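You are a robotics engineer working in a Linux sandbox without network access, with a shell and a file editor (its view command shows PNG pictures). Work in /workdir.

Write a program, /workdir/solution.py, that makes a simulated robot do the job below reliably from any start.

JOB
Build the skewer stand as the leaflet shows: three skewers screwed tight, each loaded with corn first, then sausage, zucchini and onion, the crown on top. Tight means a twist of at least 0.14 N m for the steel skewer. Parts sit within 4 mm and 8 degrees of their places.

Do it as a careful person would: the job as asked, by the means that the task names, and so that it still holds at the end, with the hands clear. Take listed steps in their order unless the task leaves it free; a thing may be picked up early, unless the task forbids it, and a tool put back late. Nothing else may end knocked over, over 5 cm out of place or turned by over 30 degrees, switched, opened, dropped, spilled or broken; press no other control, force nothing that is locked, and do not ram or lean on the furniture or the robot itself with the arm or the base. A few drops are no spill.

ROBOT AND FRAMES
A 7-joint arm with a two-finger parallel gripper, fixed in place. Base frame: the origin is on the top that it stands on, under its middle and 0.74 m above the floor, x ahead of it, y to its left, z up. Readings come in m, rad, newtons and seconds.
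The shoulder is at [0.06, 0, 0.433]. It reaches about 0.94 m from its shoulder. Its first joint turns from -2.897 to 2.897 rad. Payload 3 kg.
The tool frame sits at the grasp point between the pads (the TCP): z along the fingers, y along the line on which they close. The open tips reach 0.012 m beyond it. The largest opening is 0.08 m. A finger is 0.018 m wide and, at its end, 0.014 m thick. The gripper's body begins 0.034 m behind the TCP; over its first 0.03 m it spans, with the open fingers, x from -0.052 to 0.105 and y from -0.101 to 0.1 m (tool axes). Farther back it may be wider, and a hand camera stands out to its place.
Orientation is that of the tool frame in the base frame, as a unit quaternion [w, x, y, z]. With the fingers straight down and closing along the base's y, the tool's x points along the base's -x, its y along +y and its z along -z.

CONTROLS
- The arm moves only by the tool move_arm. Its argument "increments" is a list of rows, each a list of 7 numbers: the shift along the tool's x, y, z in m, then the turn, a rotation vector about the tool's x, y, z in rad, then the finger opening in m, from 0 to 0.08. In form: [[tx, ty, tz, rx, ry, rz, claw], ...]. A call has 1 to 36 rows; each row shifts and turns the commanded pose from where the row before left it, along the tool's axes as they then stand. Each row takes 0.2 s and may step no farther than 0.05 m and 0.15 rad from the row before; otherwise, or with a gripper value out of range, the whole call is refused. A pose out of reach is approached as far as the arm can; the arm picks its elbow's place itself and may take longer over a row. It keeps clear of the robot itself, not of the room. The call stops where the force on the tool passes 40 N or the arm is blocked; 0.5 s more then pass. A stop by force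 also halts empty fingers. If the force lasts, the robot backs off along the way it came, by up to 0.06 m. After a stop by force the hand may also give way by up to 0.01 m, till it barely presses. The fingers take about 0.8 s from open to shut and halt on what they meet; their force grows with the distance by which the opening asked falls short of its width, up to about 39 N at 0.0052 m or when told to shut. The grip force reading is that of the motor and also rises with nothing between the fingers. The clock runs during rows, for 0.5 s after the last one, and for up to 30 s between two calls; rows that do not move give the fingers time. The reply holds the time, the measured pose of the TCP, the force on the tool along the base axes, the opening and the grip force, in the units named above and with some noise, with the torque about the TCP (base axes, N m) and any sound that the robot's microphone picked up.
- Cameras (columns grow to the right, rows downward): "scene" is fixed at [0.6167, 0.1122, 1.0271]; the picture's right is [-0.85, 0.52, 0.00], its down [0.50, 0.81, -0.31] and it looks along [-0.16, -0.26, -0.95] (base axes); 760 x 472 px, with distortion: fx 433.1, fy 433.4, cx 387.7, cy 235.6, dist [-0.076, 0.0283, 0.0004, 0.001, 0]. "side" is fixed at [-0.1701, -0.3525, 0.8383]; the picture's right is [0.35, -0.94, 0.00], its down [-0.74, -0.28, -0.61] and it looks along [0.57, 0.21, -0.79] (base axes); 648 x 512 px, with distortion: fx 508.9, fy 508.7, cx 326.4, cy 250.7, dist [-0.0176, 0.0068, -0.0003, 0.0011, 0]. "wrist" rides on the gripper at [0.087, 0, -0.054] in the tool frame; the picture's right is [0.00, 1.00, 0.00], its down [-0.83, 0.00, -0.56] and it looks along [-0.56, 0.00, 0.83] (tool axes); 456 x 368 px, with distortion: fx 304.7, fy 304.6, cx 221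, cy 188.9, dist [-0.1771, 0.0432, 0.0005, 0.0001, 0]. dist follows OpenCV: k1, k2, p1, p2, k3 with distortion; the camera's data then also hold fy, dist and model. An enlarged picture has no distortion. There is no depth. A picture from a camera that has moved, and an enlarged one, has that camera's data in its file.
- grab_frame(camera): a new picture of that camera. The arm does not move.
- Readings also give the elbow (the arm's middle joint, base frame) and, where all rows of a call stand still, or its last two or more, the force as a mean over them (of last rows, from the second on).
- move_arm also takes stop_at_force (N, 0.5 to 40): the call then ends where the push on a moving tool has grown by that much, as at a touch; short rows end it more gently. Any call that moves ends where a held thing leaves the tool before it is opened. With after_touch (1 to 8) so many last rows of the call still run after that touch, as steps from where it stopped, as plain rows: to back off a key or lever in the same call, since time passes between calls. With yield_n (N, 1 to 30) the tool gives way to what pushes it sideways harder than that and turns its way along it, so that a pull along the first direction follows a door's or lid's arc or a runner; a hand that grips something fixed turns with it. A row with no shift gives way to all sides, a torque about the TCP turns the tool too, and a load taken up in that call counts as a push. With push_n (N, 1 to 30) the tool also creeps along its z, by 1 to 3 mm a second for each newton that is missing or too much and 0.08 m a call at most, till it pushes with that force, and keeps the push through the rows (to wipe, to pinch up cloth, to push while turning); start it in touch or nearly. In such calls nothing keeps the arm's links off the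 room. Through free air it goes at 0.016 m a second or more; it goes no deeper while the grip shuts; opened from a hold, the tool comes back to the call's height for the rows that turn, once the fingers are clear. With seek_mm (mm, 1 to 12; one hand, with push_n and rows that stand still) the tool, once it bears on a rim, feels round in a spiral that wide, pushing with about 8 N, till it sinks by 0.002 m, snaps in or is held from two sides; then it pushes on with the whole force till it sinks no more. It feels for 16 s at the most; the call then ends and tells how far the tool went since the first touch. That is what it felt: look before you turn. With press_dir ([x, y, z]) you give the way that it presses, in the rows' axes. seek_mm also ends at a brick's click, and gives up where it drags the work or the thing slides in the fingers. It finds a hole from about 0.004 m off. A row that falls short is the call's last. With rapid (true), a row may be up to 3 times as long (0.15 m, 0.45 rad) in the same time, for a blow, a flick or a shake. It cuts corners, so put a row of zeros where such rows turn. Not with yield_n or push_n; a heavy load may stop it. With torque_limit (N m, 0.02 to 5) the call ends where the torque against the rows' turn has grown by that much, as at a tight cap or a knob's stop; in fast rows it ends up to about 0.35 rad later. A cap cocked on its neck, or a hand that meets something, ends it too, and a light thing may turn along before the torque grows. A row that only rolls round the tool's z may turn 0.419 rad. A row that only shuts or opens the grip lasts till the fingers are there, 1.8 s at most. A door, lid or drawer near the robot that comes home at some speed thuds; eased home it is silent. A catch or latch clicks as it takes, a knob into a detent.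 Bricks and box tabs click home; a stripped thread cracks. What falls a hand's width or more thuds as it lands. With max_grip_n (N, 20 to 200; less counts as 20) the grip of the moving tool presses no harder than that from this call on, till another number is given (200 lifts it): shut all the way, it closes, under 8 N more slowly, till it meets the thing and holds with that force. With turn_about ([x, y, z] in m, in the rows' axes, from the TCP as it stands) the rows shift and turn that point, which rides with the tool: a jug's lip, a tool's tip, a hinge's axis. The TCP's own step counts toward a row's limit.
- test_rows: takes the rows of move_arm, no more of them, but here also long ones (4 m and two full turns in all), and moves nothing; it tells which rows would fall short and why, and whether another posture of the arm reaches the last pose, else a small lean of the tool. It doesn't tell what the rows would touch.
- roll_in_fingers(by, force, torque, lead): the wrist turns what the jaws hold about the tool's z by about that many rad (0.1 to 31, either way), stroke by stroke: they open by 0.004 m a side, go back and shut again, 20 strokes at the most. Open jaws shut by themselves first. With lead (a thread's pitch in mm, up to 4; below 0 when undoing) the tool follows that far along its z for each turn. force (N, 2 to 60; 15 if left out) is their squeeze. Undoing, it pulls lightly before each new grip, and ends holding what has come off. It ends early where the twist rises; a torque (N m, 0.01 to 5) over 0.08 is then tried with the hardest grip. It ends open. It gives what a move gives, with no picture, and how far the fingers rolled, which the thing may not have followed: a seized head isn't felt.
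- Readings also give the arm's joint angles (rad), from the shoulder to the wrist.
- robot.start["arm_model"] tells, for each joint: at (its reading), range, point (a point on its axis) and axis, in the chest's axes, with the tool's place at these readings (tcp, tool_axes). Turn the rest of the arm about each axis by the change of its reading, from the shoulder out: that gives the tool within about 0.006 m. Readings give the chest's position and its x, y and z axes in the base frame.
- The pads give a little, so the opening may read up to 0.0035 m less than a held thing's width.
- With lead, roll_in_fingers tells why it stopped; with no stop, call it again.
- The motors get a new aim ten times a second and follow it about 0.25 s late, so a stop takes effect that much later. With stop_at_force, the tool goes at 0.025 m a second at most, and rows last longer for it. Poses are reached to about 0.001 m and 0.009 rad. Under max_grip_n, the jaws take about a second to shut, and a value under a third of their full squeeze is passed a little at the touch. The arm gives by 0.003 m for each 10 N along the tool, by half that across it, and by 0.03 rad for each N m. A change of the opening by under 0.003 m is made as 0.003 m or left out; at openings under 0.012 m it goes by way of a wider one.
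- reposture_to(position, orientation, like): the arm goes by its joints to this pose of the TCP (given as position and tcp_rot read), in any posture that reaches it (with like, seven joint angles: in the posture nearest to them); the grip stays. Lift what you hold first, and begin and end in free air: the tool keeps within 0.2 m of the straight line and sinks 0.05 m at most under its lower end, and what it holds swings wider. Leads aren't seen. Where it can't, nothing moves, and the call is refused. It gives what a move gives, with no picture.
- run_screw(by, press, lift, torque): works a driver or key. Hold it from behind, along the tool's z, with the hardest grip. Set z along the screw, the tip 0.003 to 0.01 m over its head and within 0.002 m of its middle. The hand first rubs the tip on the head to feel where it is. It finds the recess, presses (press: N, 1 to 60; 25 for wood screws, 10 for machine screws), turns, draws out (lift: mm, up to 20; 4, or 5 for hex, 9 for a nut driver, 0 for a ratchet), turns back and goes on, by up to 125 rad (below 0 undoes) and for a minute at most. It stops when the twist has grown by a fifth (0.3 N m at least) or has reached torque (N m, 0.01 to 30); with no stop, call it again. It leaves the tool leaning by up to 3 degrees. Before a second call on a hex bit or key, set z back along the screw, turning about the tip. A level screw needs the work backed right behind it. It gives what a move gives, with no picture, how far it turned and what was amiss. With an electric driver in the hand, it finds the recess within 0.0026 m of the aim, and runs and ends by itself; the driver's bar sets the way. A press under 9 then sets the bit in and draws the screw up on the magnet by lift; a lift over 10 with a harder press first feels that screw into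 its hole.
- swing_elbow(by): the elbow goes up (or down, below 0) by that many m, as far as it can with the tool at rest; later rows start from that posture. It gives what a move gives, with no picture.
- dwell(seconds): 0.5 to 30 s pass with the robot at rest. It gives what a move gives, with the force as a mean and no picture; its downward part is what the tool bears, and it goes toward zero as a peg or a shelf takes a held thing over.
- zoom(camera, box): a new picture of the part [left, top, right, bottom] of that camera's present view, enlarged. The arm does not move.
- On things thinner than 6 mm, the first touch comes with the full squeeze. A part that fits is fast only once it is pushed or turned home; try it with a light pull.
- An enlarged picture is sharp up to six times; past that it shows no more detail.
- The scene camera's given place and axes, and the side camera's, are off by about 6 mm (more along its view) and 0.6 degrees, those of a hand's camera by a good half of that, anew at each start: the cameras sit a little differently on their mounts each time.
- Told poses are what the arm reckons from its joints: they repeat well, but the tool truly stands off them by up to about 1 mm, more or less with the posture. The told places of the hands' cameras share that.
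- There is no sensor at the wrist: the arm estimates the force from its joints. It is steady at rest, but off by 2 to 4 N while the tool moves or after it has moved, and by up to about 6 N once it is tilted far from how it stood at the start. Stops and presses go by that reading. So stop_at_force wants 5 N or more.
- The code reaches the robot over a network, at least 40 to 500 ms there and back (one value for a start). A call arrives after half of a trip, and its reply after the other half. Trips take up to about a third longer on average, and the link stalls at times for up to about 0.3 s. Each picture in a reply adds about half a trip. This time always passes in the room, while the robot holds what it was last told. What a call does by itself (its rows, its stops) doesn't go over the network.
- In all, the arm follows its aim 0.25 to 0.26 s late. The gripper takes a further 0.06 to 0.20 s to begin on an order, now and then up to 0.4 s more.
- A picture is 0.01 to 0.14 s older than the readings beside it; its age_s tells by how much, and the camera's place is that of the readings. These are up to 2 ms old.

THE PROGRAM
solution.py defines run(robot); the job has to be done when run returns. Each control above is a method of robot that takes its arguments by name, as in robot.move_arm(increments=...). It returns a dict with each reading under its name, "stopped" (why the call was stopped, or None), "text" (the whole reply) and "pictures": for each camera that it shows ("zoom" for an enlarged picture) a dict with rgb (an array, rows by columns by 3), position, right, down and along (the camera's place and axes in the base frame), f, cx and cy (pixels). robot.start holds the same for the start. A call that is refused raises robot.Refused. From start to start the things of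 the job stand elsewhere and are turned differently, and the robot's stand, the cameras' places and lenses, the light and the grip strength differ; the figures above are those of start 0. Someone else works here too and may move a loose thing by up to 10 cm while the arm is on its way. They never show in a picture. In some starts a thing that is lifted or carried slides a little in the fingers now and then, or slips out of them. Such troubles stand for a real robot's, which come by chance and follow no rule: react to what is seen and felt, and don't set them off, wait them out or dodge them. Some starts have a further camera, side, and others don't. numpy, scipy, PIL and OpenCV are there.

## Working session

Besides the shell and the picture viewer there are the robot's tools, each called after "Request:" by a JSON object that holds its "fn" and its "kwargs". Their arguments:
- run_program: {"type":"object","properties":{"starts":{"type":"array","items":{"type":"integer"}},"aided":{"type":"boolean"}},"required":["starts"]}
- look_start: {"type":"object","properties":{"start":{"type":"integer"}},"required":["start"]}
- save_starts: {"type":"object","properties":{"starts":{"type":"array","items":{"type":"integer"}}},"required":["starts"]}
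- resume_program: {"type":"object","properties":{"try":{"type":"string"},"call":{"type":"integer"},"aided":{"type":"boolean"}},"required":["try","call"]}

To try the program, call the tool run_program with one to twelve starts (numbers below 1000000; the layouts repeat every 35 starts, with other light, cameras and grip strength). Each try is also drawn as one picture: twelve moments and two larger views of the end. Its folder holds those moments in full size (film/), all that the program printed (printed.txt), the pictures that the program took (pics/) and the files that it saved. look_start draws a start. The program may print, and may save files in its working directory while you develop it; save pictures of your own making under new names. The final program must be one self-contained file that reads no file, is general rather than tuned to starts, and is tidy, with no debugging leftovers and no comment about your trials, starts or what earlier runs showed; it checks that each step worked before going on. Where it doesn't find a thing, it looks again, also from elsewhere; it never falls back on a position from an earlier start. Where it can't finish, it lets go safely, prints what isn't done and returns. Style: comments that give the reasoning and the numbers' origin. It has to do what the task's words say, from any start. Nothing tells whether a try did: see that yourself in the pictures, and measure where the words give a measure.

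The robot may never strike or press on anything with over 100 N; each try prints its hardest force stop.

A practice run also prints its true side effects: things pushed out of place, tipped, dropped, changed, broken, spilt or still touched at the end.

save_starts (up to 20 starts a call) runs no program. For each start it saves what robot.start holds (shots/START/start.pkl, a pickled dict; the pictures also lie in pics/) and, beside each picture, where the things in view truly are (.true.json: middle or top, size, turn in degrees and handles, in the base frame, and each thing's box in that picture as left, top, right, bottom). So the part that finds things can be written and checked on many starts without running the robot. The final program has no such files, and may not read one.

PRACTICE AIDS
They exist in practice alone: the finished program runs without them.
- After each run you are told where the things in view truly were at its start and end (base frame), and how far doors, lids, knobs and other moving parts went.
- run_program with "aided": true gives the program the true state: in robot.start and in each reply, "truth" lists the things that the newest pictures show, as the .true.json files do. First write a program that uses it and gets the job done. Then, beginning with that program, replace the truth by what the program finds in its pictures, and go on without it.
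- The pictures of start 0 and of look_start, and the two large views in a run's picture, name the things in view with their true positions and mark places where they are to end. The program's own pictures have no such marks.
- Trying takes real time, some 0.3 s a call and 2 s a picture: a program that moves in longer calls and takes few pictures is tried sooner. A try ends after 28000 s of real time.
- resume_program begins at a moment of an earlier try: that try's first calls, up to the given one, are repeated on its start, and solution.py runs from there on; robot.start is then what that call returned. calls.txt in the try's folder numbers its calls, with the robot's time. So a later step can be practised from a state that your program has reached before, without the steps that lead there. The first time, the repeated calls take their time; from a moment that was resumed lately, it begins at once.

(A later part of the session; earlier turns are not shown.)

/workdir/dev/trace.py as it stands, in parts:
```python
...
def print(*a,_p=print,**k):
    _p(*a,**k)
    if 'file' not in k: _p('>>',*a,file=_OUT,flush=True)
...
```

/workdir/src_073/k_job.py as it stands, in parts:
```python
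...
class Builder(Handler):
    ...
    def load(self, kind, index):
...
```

```bash
cd /workdir; cat src/i_scout.py; python3 - <<'E'
import pickle
s,calls=pickle.load(open('runs/073_start153/full.pkl','rb'))
for i,(n,a,r) in enumerate(calls):
    if 185<=i<=213 and not isinstance(r,str) and 'joint angles' in r:
        print(i,n,r['position'],r['joint angles'],r.get('stopped'))
print(s['arm_model'])
E
```

```text
# ---------------------------------------------------------------------------- finding things


# How far the hand camera may sit from its told place, by the robot's description.
SEAT_DOUBT = np.array([0.003, 0.003, 0.007, 0.006, 0.006, 0.006])


class Setback(Exception):
    """A step went wrong in a way that another try may mend."""


class Scout:
    """Finds the room, the pan and the parts, and keeps track of them."""

    def __init__(self, robot):
        self.robot, self.arm, self.camera = robot, Arm(robot), Camera(robot.start)
        self.layout, self.held, self.surveyed = None, None, False
        self.way_out = []  # poses from the present work up to where the hand may travel
        self.mirages = []  # places where the fingers found nothing of a part that seemed to lie there

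    def look(self):
        picture = self.robot.grab_frame(camera="wrist")["pictures"]["wrist"]
        return View(picture, self.camera, self.arm.reading["opening"])

    def move(self, poses, **options):
        if not self.arm.follow(list(poses), **options):
            if self.layout:
                self.layout.bumps.append(self.arm.tool)
            raise Setback(self.arm.reading["stopped"])

    def travel(self, goal):
        route = self.layout.route(self.arm.tool, goal, self.arm.reading["opening"], self.held)
        if route.gap < LEAST:
            raise Setback("there is no clear way")
        self.move(route.path, rest=2)
        self.arm.lift_elbow()

    def withdraw(self):
        """Go up by the way that was planned, from its nearest pose on."""
        way, self.way_out = list(self.way_out), []
        if way:
            nearest = np.argmin([np.linalg.norm(tool[:3, 3] - self.arm.tool[:3, 3]) for tool in way])
            self.move(way[min(nearest + 1, len(way) - 1):])

    def unwind(self):
        """Turn a wound upper arm back, high up and with the hand empty.

        Where the robot finds no way to, it does farther out, where that arm stands upright.
        """
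        angle, _, _, twist, _, _ = polar(self.arm.tool)
        for radius in (0.4, 0.53):
            goal = from_polar([angle, radius, 0.36, np.clip(twist, -0.5, 1.0), 0, 0])
            if self.arm.winding > 1.0 and not self.held and self.layout.gaps(goal[None, None], 0.08)[0] > ENOUGH:
                self.travel(goal)
                with suppress(self.robot.Refused):
                    self.arm.swing_to(goal)

    def survey(self):
        """Look all round from high up, where nothing stands, then closer where needed."""
        self.camera = Camera(self.robot.start)
        angle, _, _, twist, _, _ = polar(self.arm.tool)
        self.move(arc(self.arm.tool, from_polar([angle, 0.36, 0.42, twist, 0, 0])))
        views = []
        for angle in np.linspace(1, -1, 7) * np.copysign(TURN / 4, angle):
            self.arm.swing_to(hand_pose(SHOULDER * [1, 1, 0] + 0.35 * level(angle) + 0.48 * UP, 0, 0.33))
            views.append(self.look())
        self.camera.wood = wood_colour(views)
        self.layout = Layout(find_room(views))
        self.find_pan(views)
        around = self.circle_pan(HOVER)
        self.fit_pan(around, SEAT_DOUBT)
        views += around
        self.layout.room = find_room(views)
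        for view in views:
            self.notice(view)
        list(self.search(NEEDED))
        self.fit_pan(around + self.circle_pan(0.1), SEAT_DOUBT)
        self.camera.doubt, self.surveyed = 0.002, True

    def looks_at(self, points):
        """A view of each of these places that can be seen, and each from somewhere else."""
        eyes = []
        for point in points:
            tool = self.layout.vantage(point, eyes)
            self.unwind()
            if tool is not None and self.layout.route(self.arm.tool, tool, 0.08, self.held).gap > LEAST:
                self.travel(tool)
                view = self.look()
                eyes.append(view.eye)
                yield view

    def looks_round(self, first=()):
        """Views of some places and then of the whole table, twice over. Each covers about 0.4 by 0.5."""
        room = self.layout.room
        grid = place(room.corner, list(product((0.15, 0.4, 0.65), (0.15, 0.45, 0.72), [0.0])))
        start = first[0] if first else room.corner[:3, 3]
        return self.looks_at([*first, *sorted(grid[room.distance(grid) > 0], key=partial(apart, start))] * 2)

    def find_pan(self, views):
        room = self.layout.room
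        for batch in chain([views], ([view] for view in self.looks_round())):
            found = [one for view in batch for one in spot(view, "pan", *view.footprint(), least=0.4)
                     if room.shows(view.eye, one.pose[:3, 3], 0.05)]
            if found:
                self.layout.pan = max(found, key=lambda one: one.score).pose
                return
        raise Setback("the pan is nowhere to be seen")

    def circle_pan(self, height, count=4, hidden=True):
        """Views of the pan from up to four sides; the arm cannot hold the hand upright nearer than 0.33."""
        middle = self.layout.pan[:3, 3]
        middle = middle + max(0, 0.33 - apart(middle, SHOULDER)) * level(bearing(middle))
        twists = sorted((-1.0, 0.3, 1.6, 2.9), key=lambda twist: abs(twist - polar(self.arm.tool)[3]))[:count]
        views = []
        for twist in sorted(twists, reverse=bool(polar(self.arm.tool)[3] > np.mean(twists))):
            top = max(height, HOVER)
            path = descents(hand_pose(middle + height * UP, twist)[None], top - height)
            if self.layout.gaps(path, 0.08, self.held)[0] > ENOUGH:
                self.travel(path[0, -1])
                self.way_out = path[0]
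                self.move(path[0, :1], rest=2)
                views.append(self.hide_known(self.look()) if hidden else self.look())
                self.withdraw()
        return views

    def fit_pan(self, views, seat_doubt=np.zeros(6)):
        """Measure the pan in several views. The camera's true seat is the one with which they agree."""
        if not views:
            raise Setback("the hand cannot get over the pan")
        pan = self.layout.pan
        for doubt, reach, share in ((0.004, 0.015, 1), (0.0013, 0.003, 0.6)):
            pan, support, _ = fit(pan_shape, pan, views, (doubt, doubt, 0, 0, 0, 10 * doubt), reach, share * seat_doubt)
        if support < 0.65:
            raise Setback("the pan is not where it was")
        self.layout.pan = pan

    def follow_pan(self, moved=False):
        """The pan is loose: measure it anew after work on it, and search for it if it has gone."""
        height = HOVER + (GRIPS[self.held.kind][0] if self.held else 0)
        if not moved:
            views = self.circle_pan(height, 2)
            with suppress(Setback):
                return self.fit_pan(views)
        self.find_pan([self.look()])
        return self.fit_pan(self.circle_pan(height))

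    def watch_pan(self, view):
        """The hand must not go down beside a stand that someone has moved."""
        middle = self.layout.pan[:3, 3]
        if any(apart(one.pose[:3, 3], middle) > 0.015 for one in spot(view, "pan", middle, 0.22, least=0.5)[:1]):
            raise Setback("the pan is not where it was")

    def hide_known(self, view, also=()):
        """Leave what stands on the pan, what the hand holds and some other parts out of a view."""
        held = [Part(self.held.kind, view.tool @ self.held.pose)] if self.held else []
        for part in [*self.layout.built(), *held, *also]:
            hide_part(view, part.kind, part.pose)
        return view

    def plain_sight(self, view, part):
        """Whether a view must show a part, if that is where it is thought to be."""
        top = place(part.pose, top_of(part.kind) * UP)
        return (view.tones(circle(0.028, 0, 12, top)).seen.all() and unit(view.eye - top) @ part.pose[:3, 2] > 0.75
                and self.layout.room.in_line(view.eye, top))

    def plausible(self, view, kind, top):
        """Whether a loose part can be where a view shows the like of its top."""
        room = self.layout.room
        ring = any(apart(top, crown.spot) < STUD_CIRCLE + 0.008 for crown in self.sure_of("crown"))
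        if kind == "skewer" and (ring or not room.shows_steel(top)):  # the crown's rings look like a foot
            return False
        return room.shows(view.eye, top) and apart(top, self.layout.pan[:3, 3]) > PAN_RADIUS

    def notice(self, view):
        """Bring the list of loose parts up to date with a view; a near one counts more than a far one."""
        layout = self.layout
        self.hide_known(view)
        # The corn's pale core looks like a zucchini, so corn goes first where two kinds are seen in one place.
        found = sorted(((one.score + (kind == "corn"), kind, one) for kind in NEEDED
                        for one in spot(view, kind, *view.footprint())), key=lambda entry: -entry[0])
        confirmed = []
        for _, kind, one in found:
            top = place(one.pose, top_of(kind) * UP)
            if not self.plausible(view, kind, top) or any(apart(top, other.spot) < 0.02 for other in confirmed):
                continue
            there = [old for old in layout.loose if apart(old.spot, top) < 0.02]
            if kind == "zucchini" and any(old.kind == "corn" for old in there):
                confirmed += [old for old in there if old.kind == "corn"]
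                continue
            part = next((old for old in there if old.kind == kind), None)
            if part is None:
                part = Part(kind, one.pose, 0.0)
                layout.loose.append(part)
            distance = np.linalg.norm(view.eye - top)
            if distance < part.seen_from or (distance < 0.4 and apart(part.spot, top) > 0.008):
                part.pose, part.seen_from = layout.room.rests(kind, one.pose)[0], distance
            gain = 1.5 * (one.score - 0.3) * ramp(distance, 1.1, 0.4)
            for other in {part, *there}:
                other.belief = min(1.0, other.belief + (gain if other is part else -gain))
            confirmed.append(part)
        for part in layout.loose:
            if part not in confirmed and self.plain_sight(view, part):
                part.belief -= 0.6 * ramp(np.linalg.norm(view.eye - part.spot), 0.7, 0.35)
        layout.loose = [part for part in layout.loose if part.belief > 0]

    def sure_of(self, kind):
        return [part for part in self.layout.loose if part.kind == kind and part.belief >= SURE and part.misses < 2]

    def knows(self, wanted):
        return all(len(self.sure_of(kind)) >= count for kind, count in wanted.items())

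    def search(self, wanted, first=()):
        """Look round till so many loose parts of each kind are known; yields the views."""
        doubtful = [part.spot for part in self.layout.likely() if part.kind in wanted and part.belief < SURE]
        views = self.looks_round([*first, *doubtful])
        while not self.knows(wanted) and (view := next(views, None)):
            self.notice(view)
            yield view

    def search_fallen(self, kind, count, first):
        """Search till so many loose parts of a kind are known, or till one is found that is down; returns that one.

        The search may take such a one for upright, so all that it newly finds is examined too.
        """
        cleared = [part.spot for part in self.sure_of(kind)]
        cleared += [spot for spot, again in combinations(self.mirages, 2) if apart(spot, again) < 0.03]
        for view in self.search({kind: count}, first):
            known = [part for part in self.layout.loose if part.belief >= SURE]
            fresh = [part.spot + top_of(kind) / 2 * UP for part in self.sure_of(kind)]
            for middle in [] if kind == "crown" else fresh + spot_askew(self.hide_known(view, known), kind, self.layout.room):
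                if all(apart(middle, other) > 0.03 for other in cleared):
                    cleared.append(middle)
                    if fallen := self.examine(kind, middle):
                        return fallen
        return None

    def examine(self, kind, middle):
        """The part of this kind that three views show about here, if it is down or has dropped into the pan."""
        views = list(self.looks_at([middle] * 3))
        for view in views:
            self.notice(view)
        here = [part for part in self.sure_of(kind) if apart(part.spot, middle) < 0.03]
        others = [part for part in self.layout.loose if part.belief >= SURE and part not in here]
        views = [self.hide_known(view, others) for view in views]
        if len(views) < 2:
            return None
        found = fit_askew(kind, middle, views, self.layout.room)
        # Real ones match by 0.8 or more, but bright edges can match a skewer's thin rod by 0.75.
        real = found.support > (0.7 if kind in FOODS else 0.78) and found.count > 35
        if kind == "skewer":
            standing = fit(skewer_shape, pose((*middle[:2], 0.008)), views, (0.007, 0.007, 0.008, 0, 0, 0), 0.02)
            found, real = (standing, True) if standing.support > 0.7 and standing.count > 90 else (found, real)
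        elif found.support > 0.55 and tilt(found.pose) < 0.7:  # face up, its edges tell more than its colours
            found = fit(SHAPES[kind], found.pose, views, (0.003, 0.003, 0.003, 0.15, 0.15, 0), 0.008)
            real = found.support > 0.5
        if real and here and tilt(found.pose) < 0.35:  # propped on the board's edge, a slice leans by 0.25
            return None
        self.layout.loose = [part for part in self.layout.loose if part not in here]
        return Part(kind, found.pose) if real else None

    def locate(self, part, views):
        """Measure a part's pose exactly; returns whether the last view bears it out."""
        lean, yaw = 0.08 * (part.kind in FOODS), 0.05 * (part.kind == "crown")
        rise = 0.002 * (part.kind in FOODS)
        top = pose(place(part.pose, top_of(part.kind) * UP), part.pose[:3, :3])
        guesses = self.layout.room.rests(part.kind, top) + [part.pose]
        found = max((fit(SHAPES[part.kind], guess, views, (0.003, 0.003, rise, lean, lean, yaw), 0.01)
                     for guess in guesses), key=lambda one: one.support)
        if tilt(found.pose) < 0.07:
            flat = self.layout.room.flat(found.pose)
            found = fit(SHAPES[part.kind], flat, views, (0.0015, 0.0015, 0, 0, 0, yaw / 4), 0.003)
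        last = fit(SHAPES[part.kind], found.pose, views[-1:], np.zeros(6), 0.0)
        if last.support < 0.33 or last.count < 24:
            return False
        part.pose, part.seen_from = found.pose, 0.0
        return True

    def in_place(self, part):
        """Whether a part on the stand is seen within 0.004 of its place, from here or from another side."""
        def seen(view):
            found = fit(SHAPES[part.kind], part.pose, [view], (0.0006, 0.0006, 0.004, 0.02, 0.02, 0), 0.004)
            return found.support > 0.6 and found.count >= 24 and abs(found.pose - part.pose)[2, 3] < 0.004
        return seen(self.look()) or any(map(seen, self.circle_pan(HOVER + 0.03, hidden=False)))

    def locate_pan(self, view):
        """Measure the pan anew in a view taken from where the hand is about to work."""
        self.hide_known(view)
        found = likelier(*(fit(pan_shape, self.layout.pan, [view], (doubt, doubt, 0, 0, 0, turn), 3 * doubt)
                           for doubt, turn in ((0.001, 0.005), (0.003, 0.03))))
        if found.count >= 40 and found.support < 0.6:
            raise Setback("the pan is not where it was")
        if found.count >= 40:
            self.layout.pan = found.pose
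185 move_arm [0.2819, -0.324, 0.2105] [-0.468, 0.03, -0.494, 2.749, 0.052, 0.37, 0.958] None
186 move_arm [0.2819, -0.3246, 0.21] [-0.468, 0.031, -0.496, 2.751, 0.037, 0.361, 0.972] None
188 move_arm [0.2819, -0.3248, 0.21] [-0.468, 0.033, -0.494, 2.747, 0.052, 0.367, 0.963] None
189 move_arm [0.2817, -0.3238, 0.2101] [-0.511, 0.03, -0.452, 2.752, 0.035, 0.363, -0.328] None
190 move_arm [0.2822, -0.3241, 0.2101] [-0.51, 0.031, -0.452, 2.751, 0.037, 0.363, -0.319] None
192 move_arm [0.2822, -0.3241, 0.2101] [-0.51, 0.031, -0.452, 2.751, 0.037, 0.363, -0.328] None
194 move_arm [-0.0167, -0.4449, 0.21] [-1.031, 0.201, -0.665, 2.555, 0.288, 0.442, -1.288] None
196 move_arm [-0.0174, -0.4448, 0.1816] [-1.1, 0.291, -0.571, 2.539, 0.426, 0.384, -1.398] None
198 move_arm [-0.0176, -0.4453, 0.1351] [-1.225, 0.429, -0.41, 2.494, 0.597, 0.298, -1.529] None
199 move_arm [-0.0177, -0.4453, 0.1353] [-1.223, 0.431, -0.415, 2.491, 0.595, 0.307, -1.52] None
201 move_arm [-0.0177, -0.4456, 0.1946] [-1.07, 0.253, -0.614, 2.541, 0.365, 0.419, -1.347] stopped in row 4: the held thing left the tool; the commanded pose is now the measured one
202 move_arm [-0.0176, -0.4456, 0.1947] [-1.072, 0.253, -0.614, 2.543, 0.365, 0.419, -1.349] None
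203 move_arm [-0.0124, -0.4136, 0.2399] [-2.316, 0.096, 0.494, 2.496, -2.862, -0.012, -0.37] None
205 move_arm [-0.01, -0.4146, 0.2401] [-2.313, 0.099, 0.497, 2.494, -2.866, -0.014, -0.37] None
207 move_arm [-0.0096, -0.4139, 0.2395] [-1.618, 0.124, -0.316, 2.492, -2.311, -0.157, -0.986] None
209 move_arm [-0.0094, -0.413, 0.2416] [-0.799, 0.506, -0.944, 2.159, -2.852, -0.567, 1.005] None
210 swing_elbow [-0.0093, -0.413, 0.2415] [-0.799, 0.506, -0.944, 2.159, -2.852, -0.567, 1.005] None
212 move_arm [0.0417, -0.4126, 0.2386] [-0.742, 0.478, -0.888, 2.168, -2.854, -0.571, 1.045] None
213 swing_elbow [0.0413, -0.4126, 0.2386] [-0.744, 0.478, -0.888, 2.168, -2.852, -0.571, 1.044] None
{'at': [-0.6997, 0.18274, 0.15691, 2.37278, -0.05114, 0.58853, -0.50265], 'range': [[-2.86234, 2.86234], [-1.72788, 1.72788], [-2.86234, 2.86234], [0.10472, 3.03687], [-2.86234, 2.86234], [-0.57596, 3.12414], [-3.64774, 2.07694]], 'point': [[0.06, 0.0, 0.0], [0.06, 0.0, 0.0], [0.1039, -0.037, 0.3108], [0.1735, -0.0787, 0.296], [0.4184, -0.2182, 0.0224], [0.4184, -0.2182, 0.0224], [0.4955, -0.2607, -0.0846]], 'axis': [[0.0, 0.0, 1.0], [0.644, 0.765, 0.0], [0.1391, -0.1171, 0.9833], [0.5186, 0.8545, 0.0284], [0.4866, -0.2676, -0.8316], [0.482, 0.8762, 0.0], [0.0002, -0.0001, -1.0]], 'slides': [False, False, False, False, False, False, False], 'tcp': [0.4955, -0.2607, -0.1846], 'tool_axes': [[-1.0, 0.0004, -0.0002], [0.0004, 1.0, -0.0001], [0.0002, -0.0001, -1.0]]}
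```

```bash
cd /workdir; cat src/k_job.py; cat src/a_base.py
```

```text
# ---------------------------------------------------------------------------- the job

TRIES = 8  # for each part
LEAD = 0.001  # the thread's pitch
# A skewer is seated after three turns, and it follows the fingers to within 4 %. Much more
# would do harm: a seated rod rolls between the pads and drags the pan along.
SPIN = 3.18 * TURN
TIGHT = 0.14  # N m, as the job asks
WRENCH_GRIP = 30  # N; on a foot that gives about 0.3 N m, and more would twist the pan round
STROKES = (1, 1, 1, 5 / 6, 4 / 6, 3 / 6)  # on a foot, as shares of the longest


class Builder(Handler):
    """The leaflet's steps. Each can be begun again after a setback."""

    def __init__(self, robot):
        super().__init__(robot)
        self.to_spin = 0.0  # how far the newest skewer has yet to be turned by its rod

    def steps(self):
        steps = {"find the parts": self.survey, "make room round the pan": self.draw_pan}
        for index in range(3):
            steps[f"screw on skewer {index + 1}"] = partial(self.screw_on, index)
            steps[f"tighten skewer {index + 1}"] = partial(self.tighten, index)
        for kind, index in product(FOODS, range(3)):
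            steps[f"put {kind} on skewer {index + 1}"] = partial(self.load, kind, index)
        return {**steps, "put the crown on": partial(self.load, "crown", 2)}

    def persist(self, name, step, recover):
        """Do a step, recovering and trying again after each setback; returns whether it is done."""
        for attempt in range(TRIES):
            try:
                if attempt:
                    recover()
                step()
                return True
            except (Setback, self.robot.Refused) as why:
                print(f"Try {attempt + 1} to {name} failed: {why}")
        return False

    def fetch(self, kind, puts):
        """Take the part of this kind that is surest and, of equals, most in the way: nearest to the pan."""
        self.unwind()
        self.find(kind, 1)
        parts = [part for part in self.layout.loose if part.kind == kind]
        if not parts:
            raise Setback(f"no {kind} is to be seen")
        middle = self.layout.pan[:3, 3]
        self.take(min(parts, key=lambda part: apart(part.spot, middle) - 2 * part.belief + 0.3 * part.misses), puts)

    def draw_pan(self):
        """Draw the pan forward a little if it stands so near the leaflet that a foot could not be turned."""
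        plans = self.layout.plan_draw(self.arm.tool)
        if plans:
            plan = self.reach_down(plans, "a stud")
            self.arm.grip(0.0)
            self.layout.pan, self.way_out = shifted(self.layout.pan, plan.work), backed(plan.path, plan.work, 1)
            self.move(self.way_out[:1], stop_at_force=3 * TOUCH)
            self.arm.grip(plan.opening)
            self.withdraw()
            self.follow_pan(moved=True)

    def turning(self, index, start, angle, step=0.13, lead=0.0):
        """Poses that turn the hand clockwise about a stud, sinking by lead for each turn."""
        stud = self.layout.stud(index)
        return [stud @ pose(-lead * part / TURN * UP, -part * UP) @ inverse(stud) @ start
                for part in np.linspace(0, angle, 2 + int(abs(angle) / step))[1:]]

    def set_on(self, index):
        """Set a skewer on its stud. Returns the plan for turning it, with the fingers still on its rod."""
        _, self.layout.order = self.layout.best_order(self.layout.pan)
        self.fetch("skewer", lambda held: self.layout.plan_strokes(index, held))
        plan = self.first_in_reach(self.layout.plan_strokes(index, self.held), "screw the skewer on")
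        down = plan._replace(path=np.array([shifted(plan.path[0], -0.004 * UP), plan.path[-1]]))
        self.lower_onto(down, (THREAD_START + STUD_TOP) / 2)
        self.held, self.to_spin = None, SPIN
        self.layout.stacks[index].append("skewer")
        return plan

    def screw_on(self, index):
        """Spin a skewer down by its rod, stroke by stroke."""
        plan = self.reach_down(self.layout.plan_strokes(index), "the rod") if self.layout.stacks[index] else self.set_on(index)
        start = self.arm.tool
        self.way_out = descents(start[None], HOVER - start[2, 3])[0]
        strokes = max(1, int(np.ceil(self.to_spin / plan.work)))
        angle = self.to_spin / strokes
        # Each stroke returns the way it went, so the fingers find the rod where they left
        # it. Only an upright hand turns quickly without straying.
        step = 0.3 if tilt(start) > np.pi - 0.05 else 0.14
        there = [start, *self.turning(index, start, angle, step, LEAD)]
        there, back = there + there[-1:] * 2, there[::-1] + there[:1] * 2
        rows = self.arm.rows(there + back, start, [0.0] * len(there) + [plan.opening] * len(back))
        self.arm.opening = plan.opening
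        for _ in range(strokes):
            if not self.arm.send(rows, rapid=True):
                raise Setback(self.arm.reading["stopped"])
            self.to_spin -= angle
        self.withdraw()

    def wrench(self, index, start, angle, opening):
        """Grip a skewer's foot, turn it, let go and turn back. Returns the twist at the stroke's end.

        The torque reading wanders by 0.1 N m with every move, but by only half that as the
        fingers open, so the twist is taken to be what drops then.
        """
        self.arm.grip(0.0, max_grip_n=WRENCH_GRIP)
        if abs(self.arm.reading["opening"] - 2 * FOOT_RADIUS) > 0.004:
            raise Setback("the skewer's foot is not between the fingers")
        there = self.turning(index, start, angle, 0.14)
        self.move(there)
        loaded = self.arm.reading["wrist_torque"][2]
        self.arm.grip(opening)
        twist = loaded - self.arm.reading["wrist_torque"][2]
        self.move(there[-2::-1] + [start])
        return twist

    def tighten(self, index):
        """The thin rod slips before it is tight, so the last 25 degrees are turned by the foot.

        The pads bite on it only once in 30 degrees, and best in a brisk stroke. So three
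        strokes sweep more than that; the others end earlier, to feel the twist in a bite.
        A low reading is a reason to tighten again, but not to leave the stand unfinished.
        """
        twist = TIGHT
        for _ in range(3):
            if twist < TIGHT / 2:  # it hardly resists, so it may not be down yet
                self.to_spin = SPIN / 2
                self.screw_on(index)
            self.unwind()
            self.follow_pan()
            if not self.layout.plan_tighten(index):
                self.take(min(self.layout.likely(), key=lambda part: apart(part.spot, self.layout.pan[:3, 3])))
                self.set_down()
            plan = self.reach_down(self.layout.plan_tighten(index), "the foot")
            start = self.arm.tool
            twists = [self.wrench(index, start, share * plan.work, plan.opening) for share in STROKES]
            twist = np.mean(sorted(twists)[-2:])
            self.withdraw()
            self.follow_pan()
            if twist >= TIGHT + 0.03:  # the two highest of some noisy readings overstate it by so much
                return
        print(f"Skewer {index + 1} was turned till the pads slipped; the twist felt like {twist:.2f} N m.")

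    def load(self, kind, index):
        layout, stack = self.layout, self.layout.stacks[index]
        if kind not in stack:
            self.fetch(kind, lambda held: layout.plan_load(held, index, self.arm.tool))
            plan = self.first_in_reach(layout.plan_load(self.held, index, self.arm.tool), f"put the {kind} on")
            self.lower_onto(plan, TIPS - 0.008)
            self.let_go()
            stack.append(kind)
            self.withdraw()
        self.arm.grip(0.08)
        if not self.in_place(Part(kind, layout.home(kind, index))):
            # It may only be hidden. It has gone astray if there is a loose one too many.
            self.find(kind, layout.missing(kind) + 1)
            if self.knows({kind: layout.missing(kind) + 1}):
                stack.remove(kind)
                raise Setback(f"the {kind} is not on the stand")
            print(f"The {kind} went on, but could not be seen in its place.")

    def stand_clear(self):
        """Leave the hand empty and high over the table."""
        self.get_free()
        if self.held:
            self.set_down()
        if self.layout:
            angle, _, _, twist, _, _ = polar(self.arm.tool)
            self.travel(from_polar([angle, 0.4, 0.4, np.clip(twist, -0.5, 1.0), 0, 0]))


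def run(robot):
    builder = Builder(robot)
    left = builder.steps()
    for name, step in list(left.items()):
        if not builder.persist(name, step, builder.recover):
            break
        del left[name]
    builder.persist("take the hand away", builder.stand_clear, builder.get_free)
    print(f"Not done: {', '.join(left)}." if left else "The stand is built.")
"""Build the upright skewer stand of the leaflet.

The hand camera surveys the table, is calibrated on the pan, and then looks at each part
again just before it is taken and just before it is put on. Lengths are in m, angles in
rad; a pose is a 4 x 4 matrix. Sizes of parts, room and hand were measured in calibrated
pictures, except where a comment names the robot's description.
"""
from collections import namedtuple
from contextlib import suppress
from copy import copy
from functools import cache, partial
from itertools import chain, combinations, permutations, product, repeat

import cv2
import numpy as np
from scipy.spatial import cKDTree
from scipy.spatial.transform import Rotation

UP = np.array([0.0, 0.0, 1.0])
TURN = 2 * np.pi


# ---------------------------------------------------------------------------- geometry

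def pose(position=(0, 0, 0), turn=(0, 0, 0)):
    """A pose from a position and either a rotation vector or a matrix of axes."""
    result = np.eye(4)
    result[:3, :3] = turn if np.ndim(turn) == 2 else Rotation.from_rotvec(turn).as_matrix()
    result[:3, 3] = position
    return result


def place(frame, points):
    return np.asarray(points) @ frame[:3, :3].T + frame[:3, 3]


def inverse(frame):
    return pose(-frame[:3, 3] @ frame[:3, :3], frame[:3, :3].T)


def shifted(frame, by):
    return pose(by) @ frame


def rotation_vector(matrix):
    return Rotation.from_matrix(matrix[:3, :3]).as_rotvec()


def unit(vectors):
    return vectors / (np.linalg.norm(vectors, axis=-1, keepdims=True) + 1e-12)


def dot(a, b):
    return (a * b).sum(-1, keepdims=True)


def heading(vector):
    return np.arctan2(vector[1], vector[0])


def level(angle):
    """The level unit vector with this heading."""
    return np.stack([np.cos(angle), np.sin(angle), np.zeros_like(angle)], -1)


def wrap(angle, period=TURN):
    return (angle + period / 2) % period - period / 2


def tilt(frame):
    return np.arccos(np.clip(frame[2, 2], -1, 1))


def apart(a, b):
    """Distance on the table's plane."""
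    return np.linalg.norm(np.asarray(a)[..., :2] - np.asarray(b)[..., :2], axis=-1)


def circle(radius, height, count=48, centre=(0, 0, 0)):
    return radius * level(np.arange(count) * TURN / count) + height * UP + centre


def line(start, end, step):
    count = int(np.ceil(np.linalg.norm(np.subtract(end, start)) / step)) + 1
    return np.linspace(start, end, count)


def ramp(value, low, high):
    """0 at low, 1 at high and straight between."""
    return np.clip((value - low) / (high - low), 0, 1)
```

```bash
cd /workdir; cat src/f_world.py
```

```text
# ---------------------------------------------------------------------------- clearance

SHOULDER = np.array([0.06, 0.0, 0.433])  # from the robot's description
# Twist is the hand's heading less that of the arm; at 0 the camera is on the robot's side.
# The last joint allows -119 to 209 degrees, of which 14 at each end are kept in reserve.
TWIST_MIDDLE, TWIST_PLAY = np.radians(45), np.radians(150)
PLATE = np.array([[-0.19, -0.13, 0.06], [0.157, 0.217, 0.102]])  # the robot's foot plate
THIRDS = np.array([pose(turn=k * TURN / 3 * UP) for k in range(3)])
AMPLE = 0.03  # any wider gap is as good as this one


class Box:
    """A block in some frame's axes, with its edges rounded by a radius."""

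    def __init__(self, low, high, frame=np.eye(4), rounding=0.0):
        self.pose, self.rounding = frame @ pose(np.add(low, high) / 2), rounding
        self.half = (np.subtract(high, low) / 2 - rounding).clip(0)
        self.corners = place(self.pose, np.unique(self.half * list(product((-1, 1), repeat=3)), axis=0))

    def distance_within(self, points):
        """Distance of points given in the block's own axes; below 0 inside."""
        beyond = abs(points) - self.half
        return np.linalg.norm(beyond.clip(0), axis=-1) + beyond.max(-1).clip(max=0) - self.rounding

    def distance(self, points):
        return self.distance_within(place(inverse(self.pose), points))

    def rim(self, step):
        """Points round the edge of the top."""
        corners = self.corners[[1, 5, 7, 3, 1]]
        return np.vstack([line(start, end, step) for start, end in zip(corners, corners[1:])])


def hand_boxes(opening):
    """The hand and wrist in tool axes."""
    boxes = [
        Box((-0.022, -0.102, -0.10), (0.022, 0.102, -0.034), rounding=0.008),  # body
        Box((-0.053, -0.015, -0.083), (-0.02, 0.015, -0.045), rounding=0.003),  # cable socket
        Box((0.02, -0.005, -0.098), (0.085, 0.005, -0.071)),  # camera stalk
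        Box((-0.013,) * 3, (0.013,) * 3, pose((0.094, 0, -0.068), (0, -0.597, 0))),  # camera
        Box((-0.044, -0.044, -0.156), (0.044, 0.044, -0.104), rounding=0.026),  # last link
        Box((-0.03, -0.094, -0.145), (0.03, 0, -0.10), rounding=0.02),  # its grip
        Box((-0.007, 0.03, -0.128), (0.007, 0.098, -0.09), rounding=0.007),  # the cable
        Box((-0.046, -0.046, -0.30), (0.046, 0.046, -0.11), rounding=0.046),  # its motor
    ]
    for side in (pose(), pose(turn=np.pi * UP)):
        boxes.append(Box((-0.009, opening / 2, -0.012), (0.009, opening / 2 + 0.014, 0.012), side))
        boxes.append(Box((-0.011, opening / 2, -0.037), (0.011, opening / 2 + 0.027, -0.012), side))
    return boxes


def drums(kind):
    """A part as upright cylinders: the middle of each one's underside, its radius and its height."""
    if kind in FOODS:
        return [(np.zeros(3), *FOODS[kind][:2])]
    if kind == "skewer":
        return [(np.zeros(3), FOOT_RADIUS, FOOT_HEIGHT), (np.zeros(3), ROD_RADIUS, SKEWER_LENGTH)]
    if kind == "pan":
        return ([(np.zeros(3), PAN_RADIUS, PAN_HEIGHT)]
                + [((HANDLE_END - 0.01, side * (HANDLE_SIDE - 0.01), 0), 0.011, PAN_HEIGHT) for side in (-1, 1)]
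                + [(stud, ROD_RADIUS, STUD_TOP) for stud in -circle(STUD_CIRCLE, 0, 3)])
    return ([(np.zeros(3), KNOB_RADIUS, KNOB_TOP)]
            + [(ring, RING_RADIUS, RING_HEIGHT) for ring in circle(STUD_CIRCLE, 0, 3)]
            + [(arm, 0.007, 2 * RING_HEIGHT) for arm in circle(STUD_CIRCLE / 2, 0, 3)])


def part_boxes(kind, frame):
    return [Box((-radius, -radius, 0), (radius, radius, height), frame @ pose(middle), min(radius, height) / 2.5)
            for middle, radius, height in drums(kind)]


@cache
def part_points(kind):
    """Points on a part's surface, 0.012 apart at most, so that no finger fits between."""
    return np.vstack([circle(radius, z, 3 + int(radius / 0.002), middle)
                      for middle, radius, height in drums(kind) for z in line([0], [height], 0.012)[:, 0]])


def hide_part(view, kind, frame):
    for middle, radius, height in drums(kind):
        view.hide(place(frame, np.vstack([circle(radius + 0.002, z, 12, middle) for z in (-0.001, height + 0.002)])))


class Posture:
    """The arm's posture for each of some tool poses, with the elbow up or swung to the left.

    The lengths are those of the arm's model: 0.327 from shoulder to elbow, 0.393 on to the
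    wrist, 0.088 across to the last joint and 0.207 along that to the TCP. The forearm's own
    axis runs 0.212 rad steeper than the line from elbow to wrist.
    """
    UPPER, FORE, STRETCHED = 0.3266, 0.3928, 0.7194

    def __init__(self, tools, swing=0.0):
        axis = tools[:, :3, 2]
        behind = tools[:, :3, 3] - 0.207 * axis
        hinge = left = unit(np.cross(UP, behind - SHOULDER))
        for _ in range(4):
            aside = unit(np.cross(hinge, axis))
            wrist = behind + 0.088 * aside
            span = np.linalg.norm(wrist - SHOULDER, axis=1, keepdims=True)
            out, left = (wrist - SHOULDER) / span, unit(np.cross(UP, wrist - SHOULDER))
            above = np.cos(swing) * np.cross(out, left) + np.sin(swing) * left
            left = np.cross(above, out)
            bend = np.arccos(((span ** 2 + self.FORE ** 2 - self.UPPER ** 2) / (2 * span * self.FORE)).clip(-1, 1))
            forearm = np.cos(bend + 0.212) * out - np.sin(bend + 0.212) * above
            # Where forearm and tool are nearly in line, the elbow gives way instead of the hinge.
            across = np.cross(forearm, axis)
            hinge = unit(across * np.sign(dot(across, left)) + 0.25 * left)
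        elbow = wrist - self.FORE * (np.cos(bend) * out - np.sin(bend) * above)
        self.wrist, self.span = wrist, span[:, 0]
        self.wrist_bend = np.arctan2(dot(np.cross(forearm, axis), hinge), dot(forearm, axis))[:, 0]
        self.twist = np.arctan2(-dot(tools[:, :3, 0], hinge), dot(tools[:, :3, 0], aside))[:, 0]
        balls = [(wrist - back * forearm + side * hinge, 0.05)  # the forearm bulges to the left
                 for back in (0, 0.08, 0.16) for side in (0, 0.04, 0.08)]
        # Rather than bend the wrist backward, the arm may roll its forearm round the tool's axis.
        for roll in np.outer((-1.9, -1.3, -0.65, 0.65, 1.3, 1.9), ramp(self.wrist_bend, 0.15, -0.2)):
            bulge = behind + Rotation.from_rotvec(roll[:, None] * axis).apply(wrist + 0.08 * hinge - behind)
            balls.append((bulge, 0.05))
        balls += [(wrist - back * forearm, 0.065) for back in (0.24, 0.32)]
        balls += [(elbow + side * left, 0.07) for side in (-0.05, 0.05)]
        self.balls = np.stack([centre for centre, _ in balls], 1)
        self.radii = np.array([radius for _, radius in balls])

    def possible(self):
        """Whether the joints allow each pose: their ranges in the model, less a margin."""
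        return ((self.span > 0.222) & (self.span < self.STRETCHED - 0.003) & (self.wrist_bend > -0.45)
                & (abs(wrap(self.twist - TWIST_MIDDLE)) < TWIST_PLAY))


class Room:
    """What stands fast: blocks, and points on the thin things that could poke the hand's flat sides."""

    def __init__(self, corner, leaflet, board):
        self.corner, self.frames = corner, (leaflet, board)
        slope = pose((LEAFLET_FOOT, 0, 0), (0, -LEAFLET_LEAN, 0))
        length = LEAFLET_TOP / np.cos(LEAFLET_LEAN)
        self.card = Box((-0.006, LEAFLET_FROM, 0), (0, LEAFLET_TO, length), leaflet @ slope)
        self.prop = Box((-0.13, LEAFLET_FROM + OVERHANG, 0), (0, LEAFLET_TO - OVERHANG, length), leaflet @ slope)
        self.board, self.plate = Box(*BOARD, board), Box(*PLATE)
        self.fixtures = [
            Box((-1, -1, -1), (2, 0, 2), corner),  # side wall
            Box((-1, -1, -1), (-0.005, 2, 2), corner),  # back wall
            Box((-1, 0.3, 0.23), (0.03, 2, 2), corner),  # its window frame
            self.card, self.prop,
            Box((-0.13, WORK_WIDTH, 0), (0, 2, length), corner @ slope),  # the other leaflet
            Box((0, WORK_WIDTH, 0), (0.52, 2, 0.13), corner),  # the jars
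        ]
        self.robot = [self.plate, Box((-0.085, -0.085, -0.43), (0.085, 0.085, 0.1), pose(SHOULDER), 0.085)]
        inward = line([0], [OVERHANG], 0.01)[:, 0]
        ends = product([-0.002], [*LEAFLET_FROM + inward, *LEAFLET_TO - inward], line([0], [length], 0.01)[:, 0])
        self.points = np.vstack([place(leaflet @ slope, list(ends))]
                                + [self.plate.rim(0.012) - drop * UP for drop in (0, 0.04)])

    def distance(self, points, blocks=None):
        return np.min([block.distance(points) for block in blocks or self.fixtures + self.robot], 0)

    def headroom(self, points):
        """How far points are above the table or the cutting board."""
        return np.minimum(points[..., 2], self.board.distance(points))

    def past_board(self, points):
        """How far points lie beyond the board's edge, seen from above; below 0 on the board."""
        return (abs(place(inverse(self.board.pose), points)) - self.board.half)[..., :2].max(-1)

    def flat(self, frame):
        """A part's pose, laid flat on the board or, at least half a foot's radius from it, on the table."""
        height = BOARD_HEIGHT * (self.past_board(frame[:3, 3]) < FOOT_RADIUS / 2)
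        return pose((*frame[:2, 3], height), heading(frame[:3, 0]) * UP)

    def rests(self, kind, frame):
        """How a part seen about here may lie, the likeliest first: flat, or propped on the board's edge."""
        spot, found = frame[:3, 3] * [1, 1, 0], [self.flat(frame)]
        local, half, beyond = place(inverse(self.board.pose), spot) * [1, 1, 0], self.board.half, self.past_board(spot)
        if kind in FOODS and FOOT_RADIUS / 2 < beyond < FOODS[kind].radius + 0.015:
            radius, height = FOODS[kind][:2]
            outward = self.board.pose[:3, :3] @ unit((local - local.clip(0.01 - half, half - 0.01)) * [1, 1, 0])
            # Propped up, its top face lies about 0.007 farther out than its underside.
            lean = np.arctan(BOARD_HEIGHT / (radius + np.clip(beyond - 0.007, 0, radius)))
            propped = pose(spot + np.sin(lean) * (radius * UP - height * outward), lean * np.cross(UP, outward))
            found.insert(0 if beyond < radius + 0.003 else 1, propped)
        return found

    def in_line(self, eye, point):
        """Whether neither the leaflet nor the plate lies between an eye and a point."""
        return self.distance(line(eye, point, 0.005), [self.card, self.prop, self.plate]).min() > 0

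    def on_table(self, point, margin=0.0):
        x, y, _ = place(inverse(self.corner), point)
        return margin < x < TABLE_DEPTH - margin and margin < y < WORK_WIDTH - margin

    def shows(self, eye, point, margin=0.01):
        """Whether something that an eye seems to see at a point can be a thing on the table."""
        return self.on_table(point, margin) and self.in_line(eye, point)

    def shows_steel(self, points):
        """Steel does not stand out against the cutting board, whose corners look like it."""
        return self.past_board(points) > 0.005

    def above_table(self, tools, boxes):
        """For each tool pose, whether the boxes stay clear of the table and of the board with its rim."""
        gap = least_over_corners(self.headroom, tools, boxes).clip(max=0.002)
        return narrowed(gap, self.board.rim(0.004), tools, boxes) > 0.0015

    def clearance(self, tools, boxes, points):
        """For each tool pose, the least gap from arm and boxes to the room or these points."""
        gap = least_over_corners(self.distance, tools, boxes).clip(max=AMPLE)
        points = np.vstack([points, self.points])
        tall = cKDTree(points[points[:, 2] > PLATE[1, 2] + 0.001])
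        for swing in (-0.15, 0.3):  # on the way down the elbow drifts, mostly to the left
            arm = Posture(tools, swing)
            to_arm = np.minimum(self.distance(arm.balls, self.fixtures), tall.query(arm.balls)[0]) - arm.radii
            gap = np.minimum(gap, to_arm.min(1))
        return narrowed(gap, points, tools, boxes)


def least_over_corners(distance, tools, boxes):
    """For each tool pose, the least of a distance over the rounded corners of these boxes."""
    corners = np.vstack([box.corners for box in boxes])
    rounding = np.concatenate([np.full(len(box.corners), box.rounding) for box in boxes])
    return (distance(corners @ tools[:, :3, :3].transpose(0, 2, 1) + tools[:, None, :3, 3]) - rounding).min(1)


def narrowed(gap, points, tools, boxes):
    """Each tool pose's gap, or the distance from its boxes to these points if that is less."""
    gap, tree = gap.copy(), cKDTree(points)
    for box in boxes:
        # Only points that could narrow the gap count, and none where the hand is deep in something.
        frames = tools @ box.pose
        reach = (np.linalg.norm(box.half) + box.rounding + gap.clip(0)) * (gap > -0.01)
        near = tree.query_ball_point(frames[:, :3, 3], reach, return_sorted=False)
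        owner = np.repeat(np.arange(len(tools)), [len(some) for some in near])
        offset = points[np.fromiter(chain(*near), int)] - frames[owner, :3, 3]
        np.minimum.at(gap, owner, box.distance_within(np.einsum("ni,nij->nj", offset, frames[owner, :3, :3])))
    return gap
```

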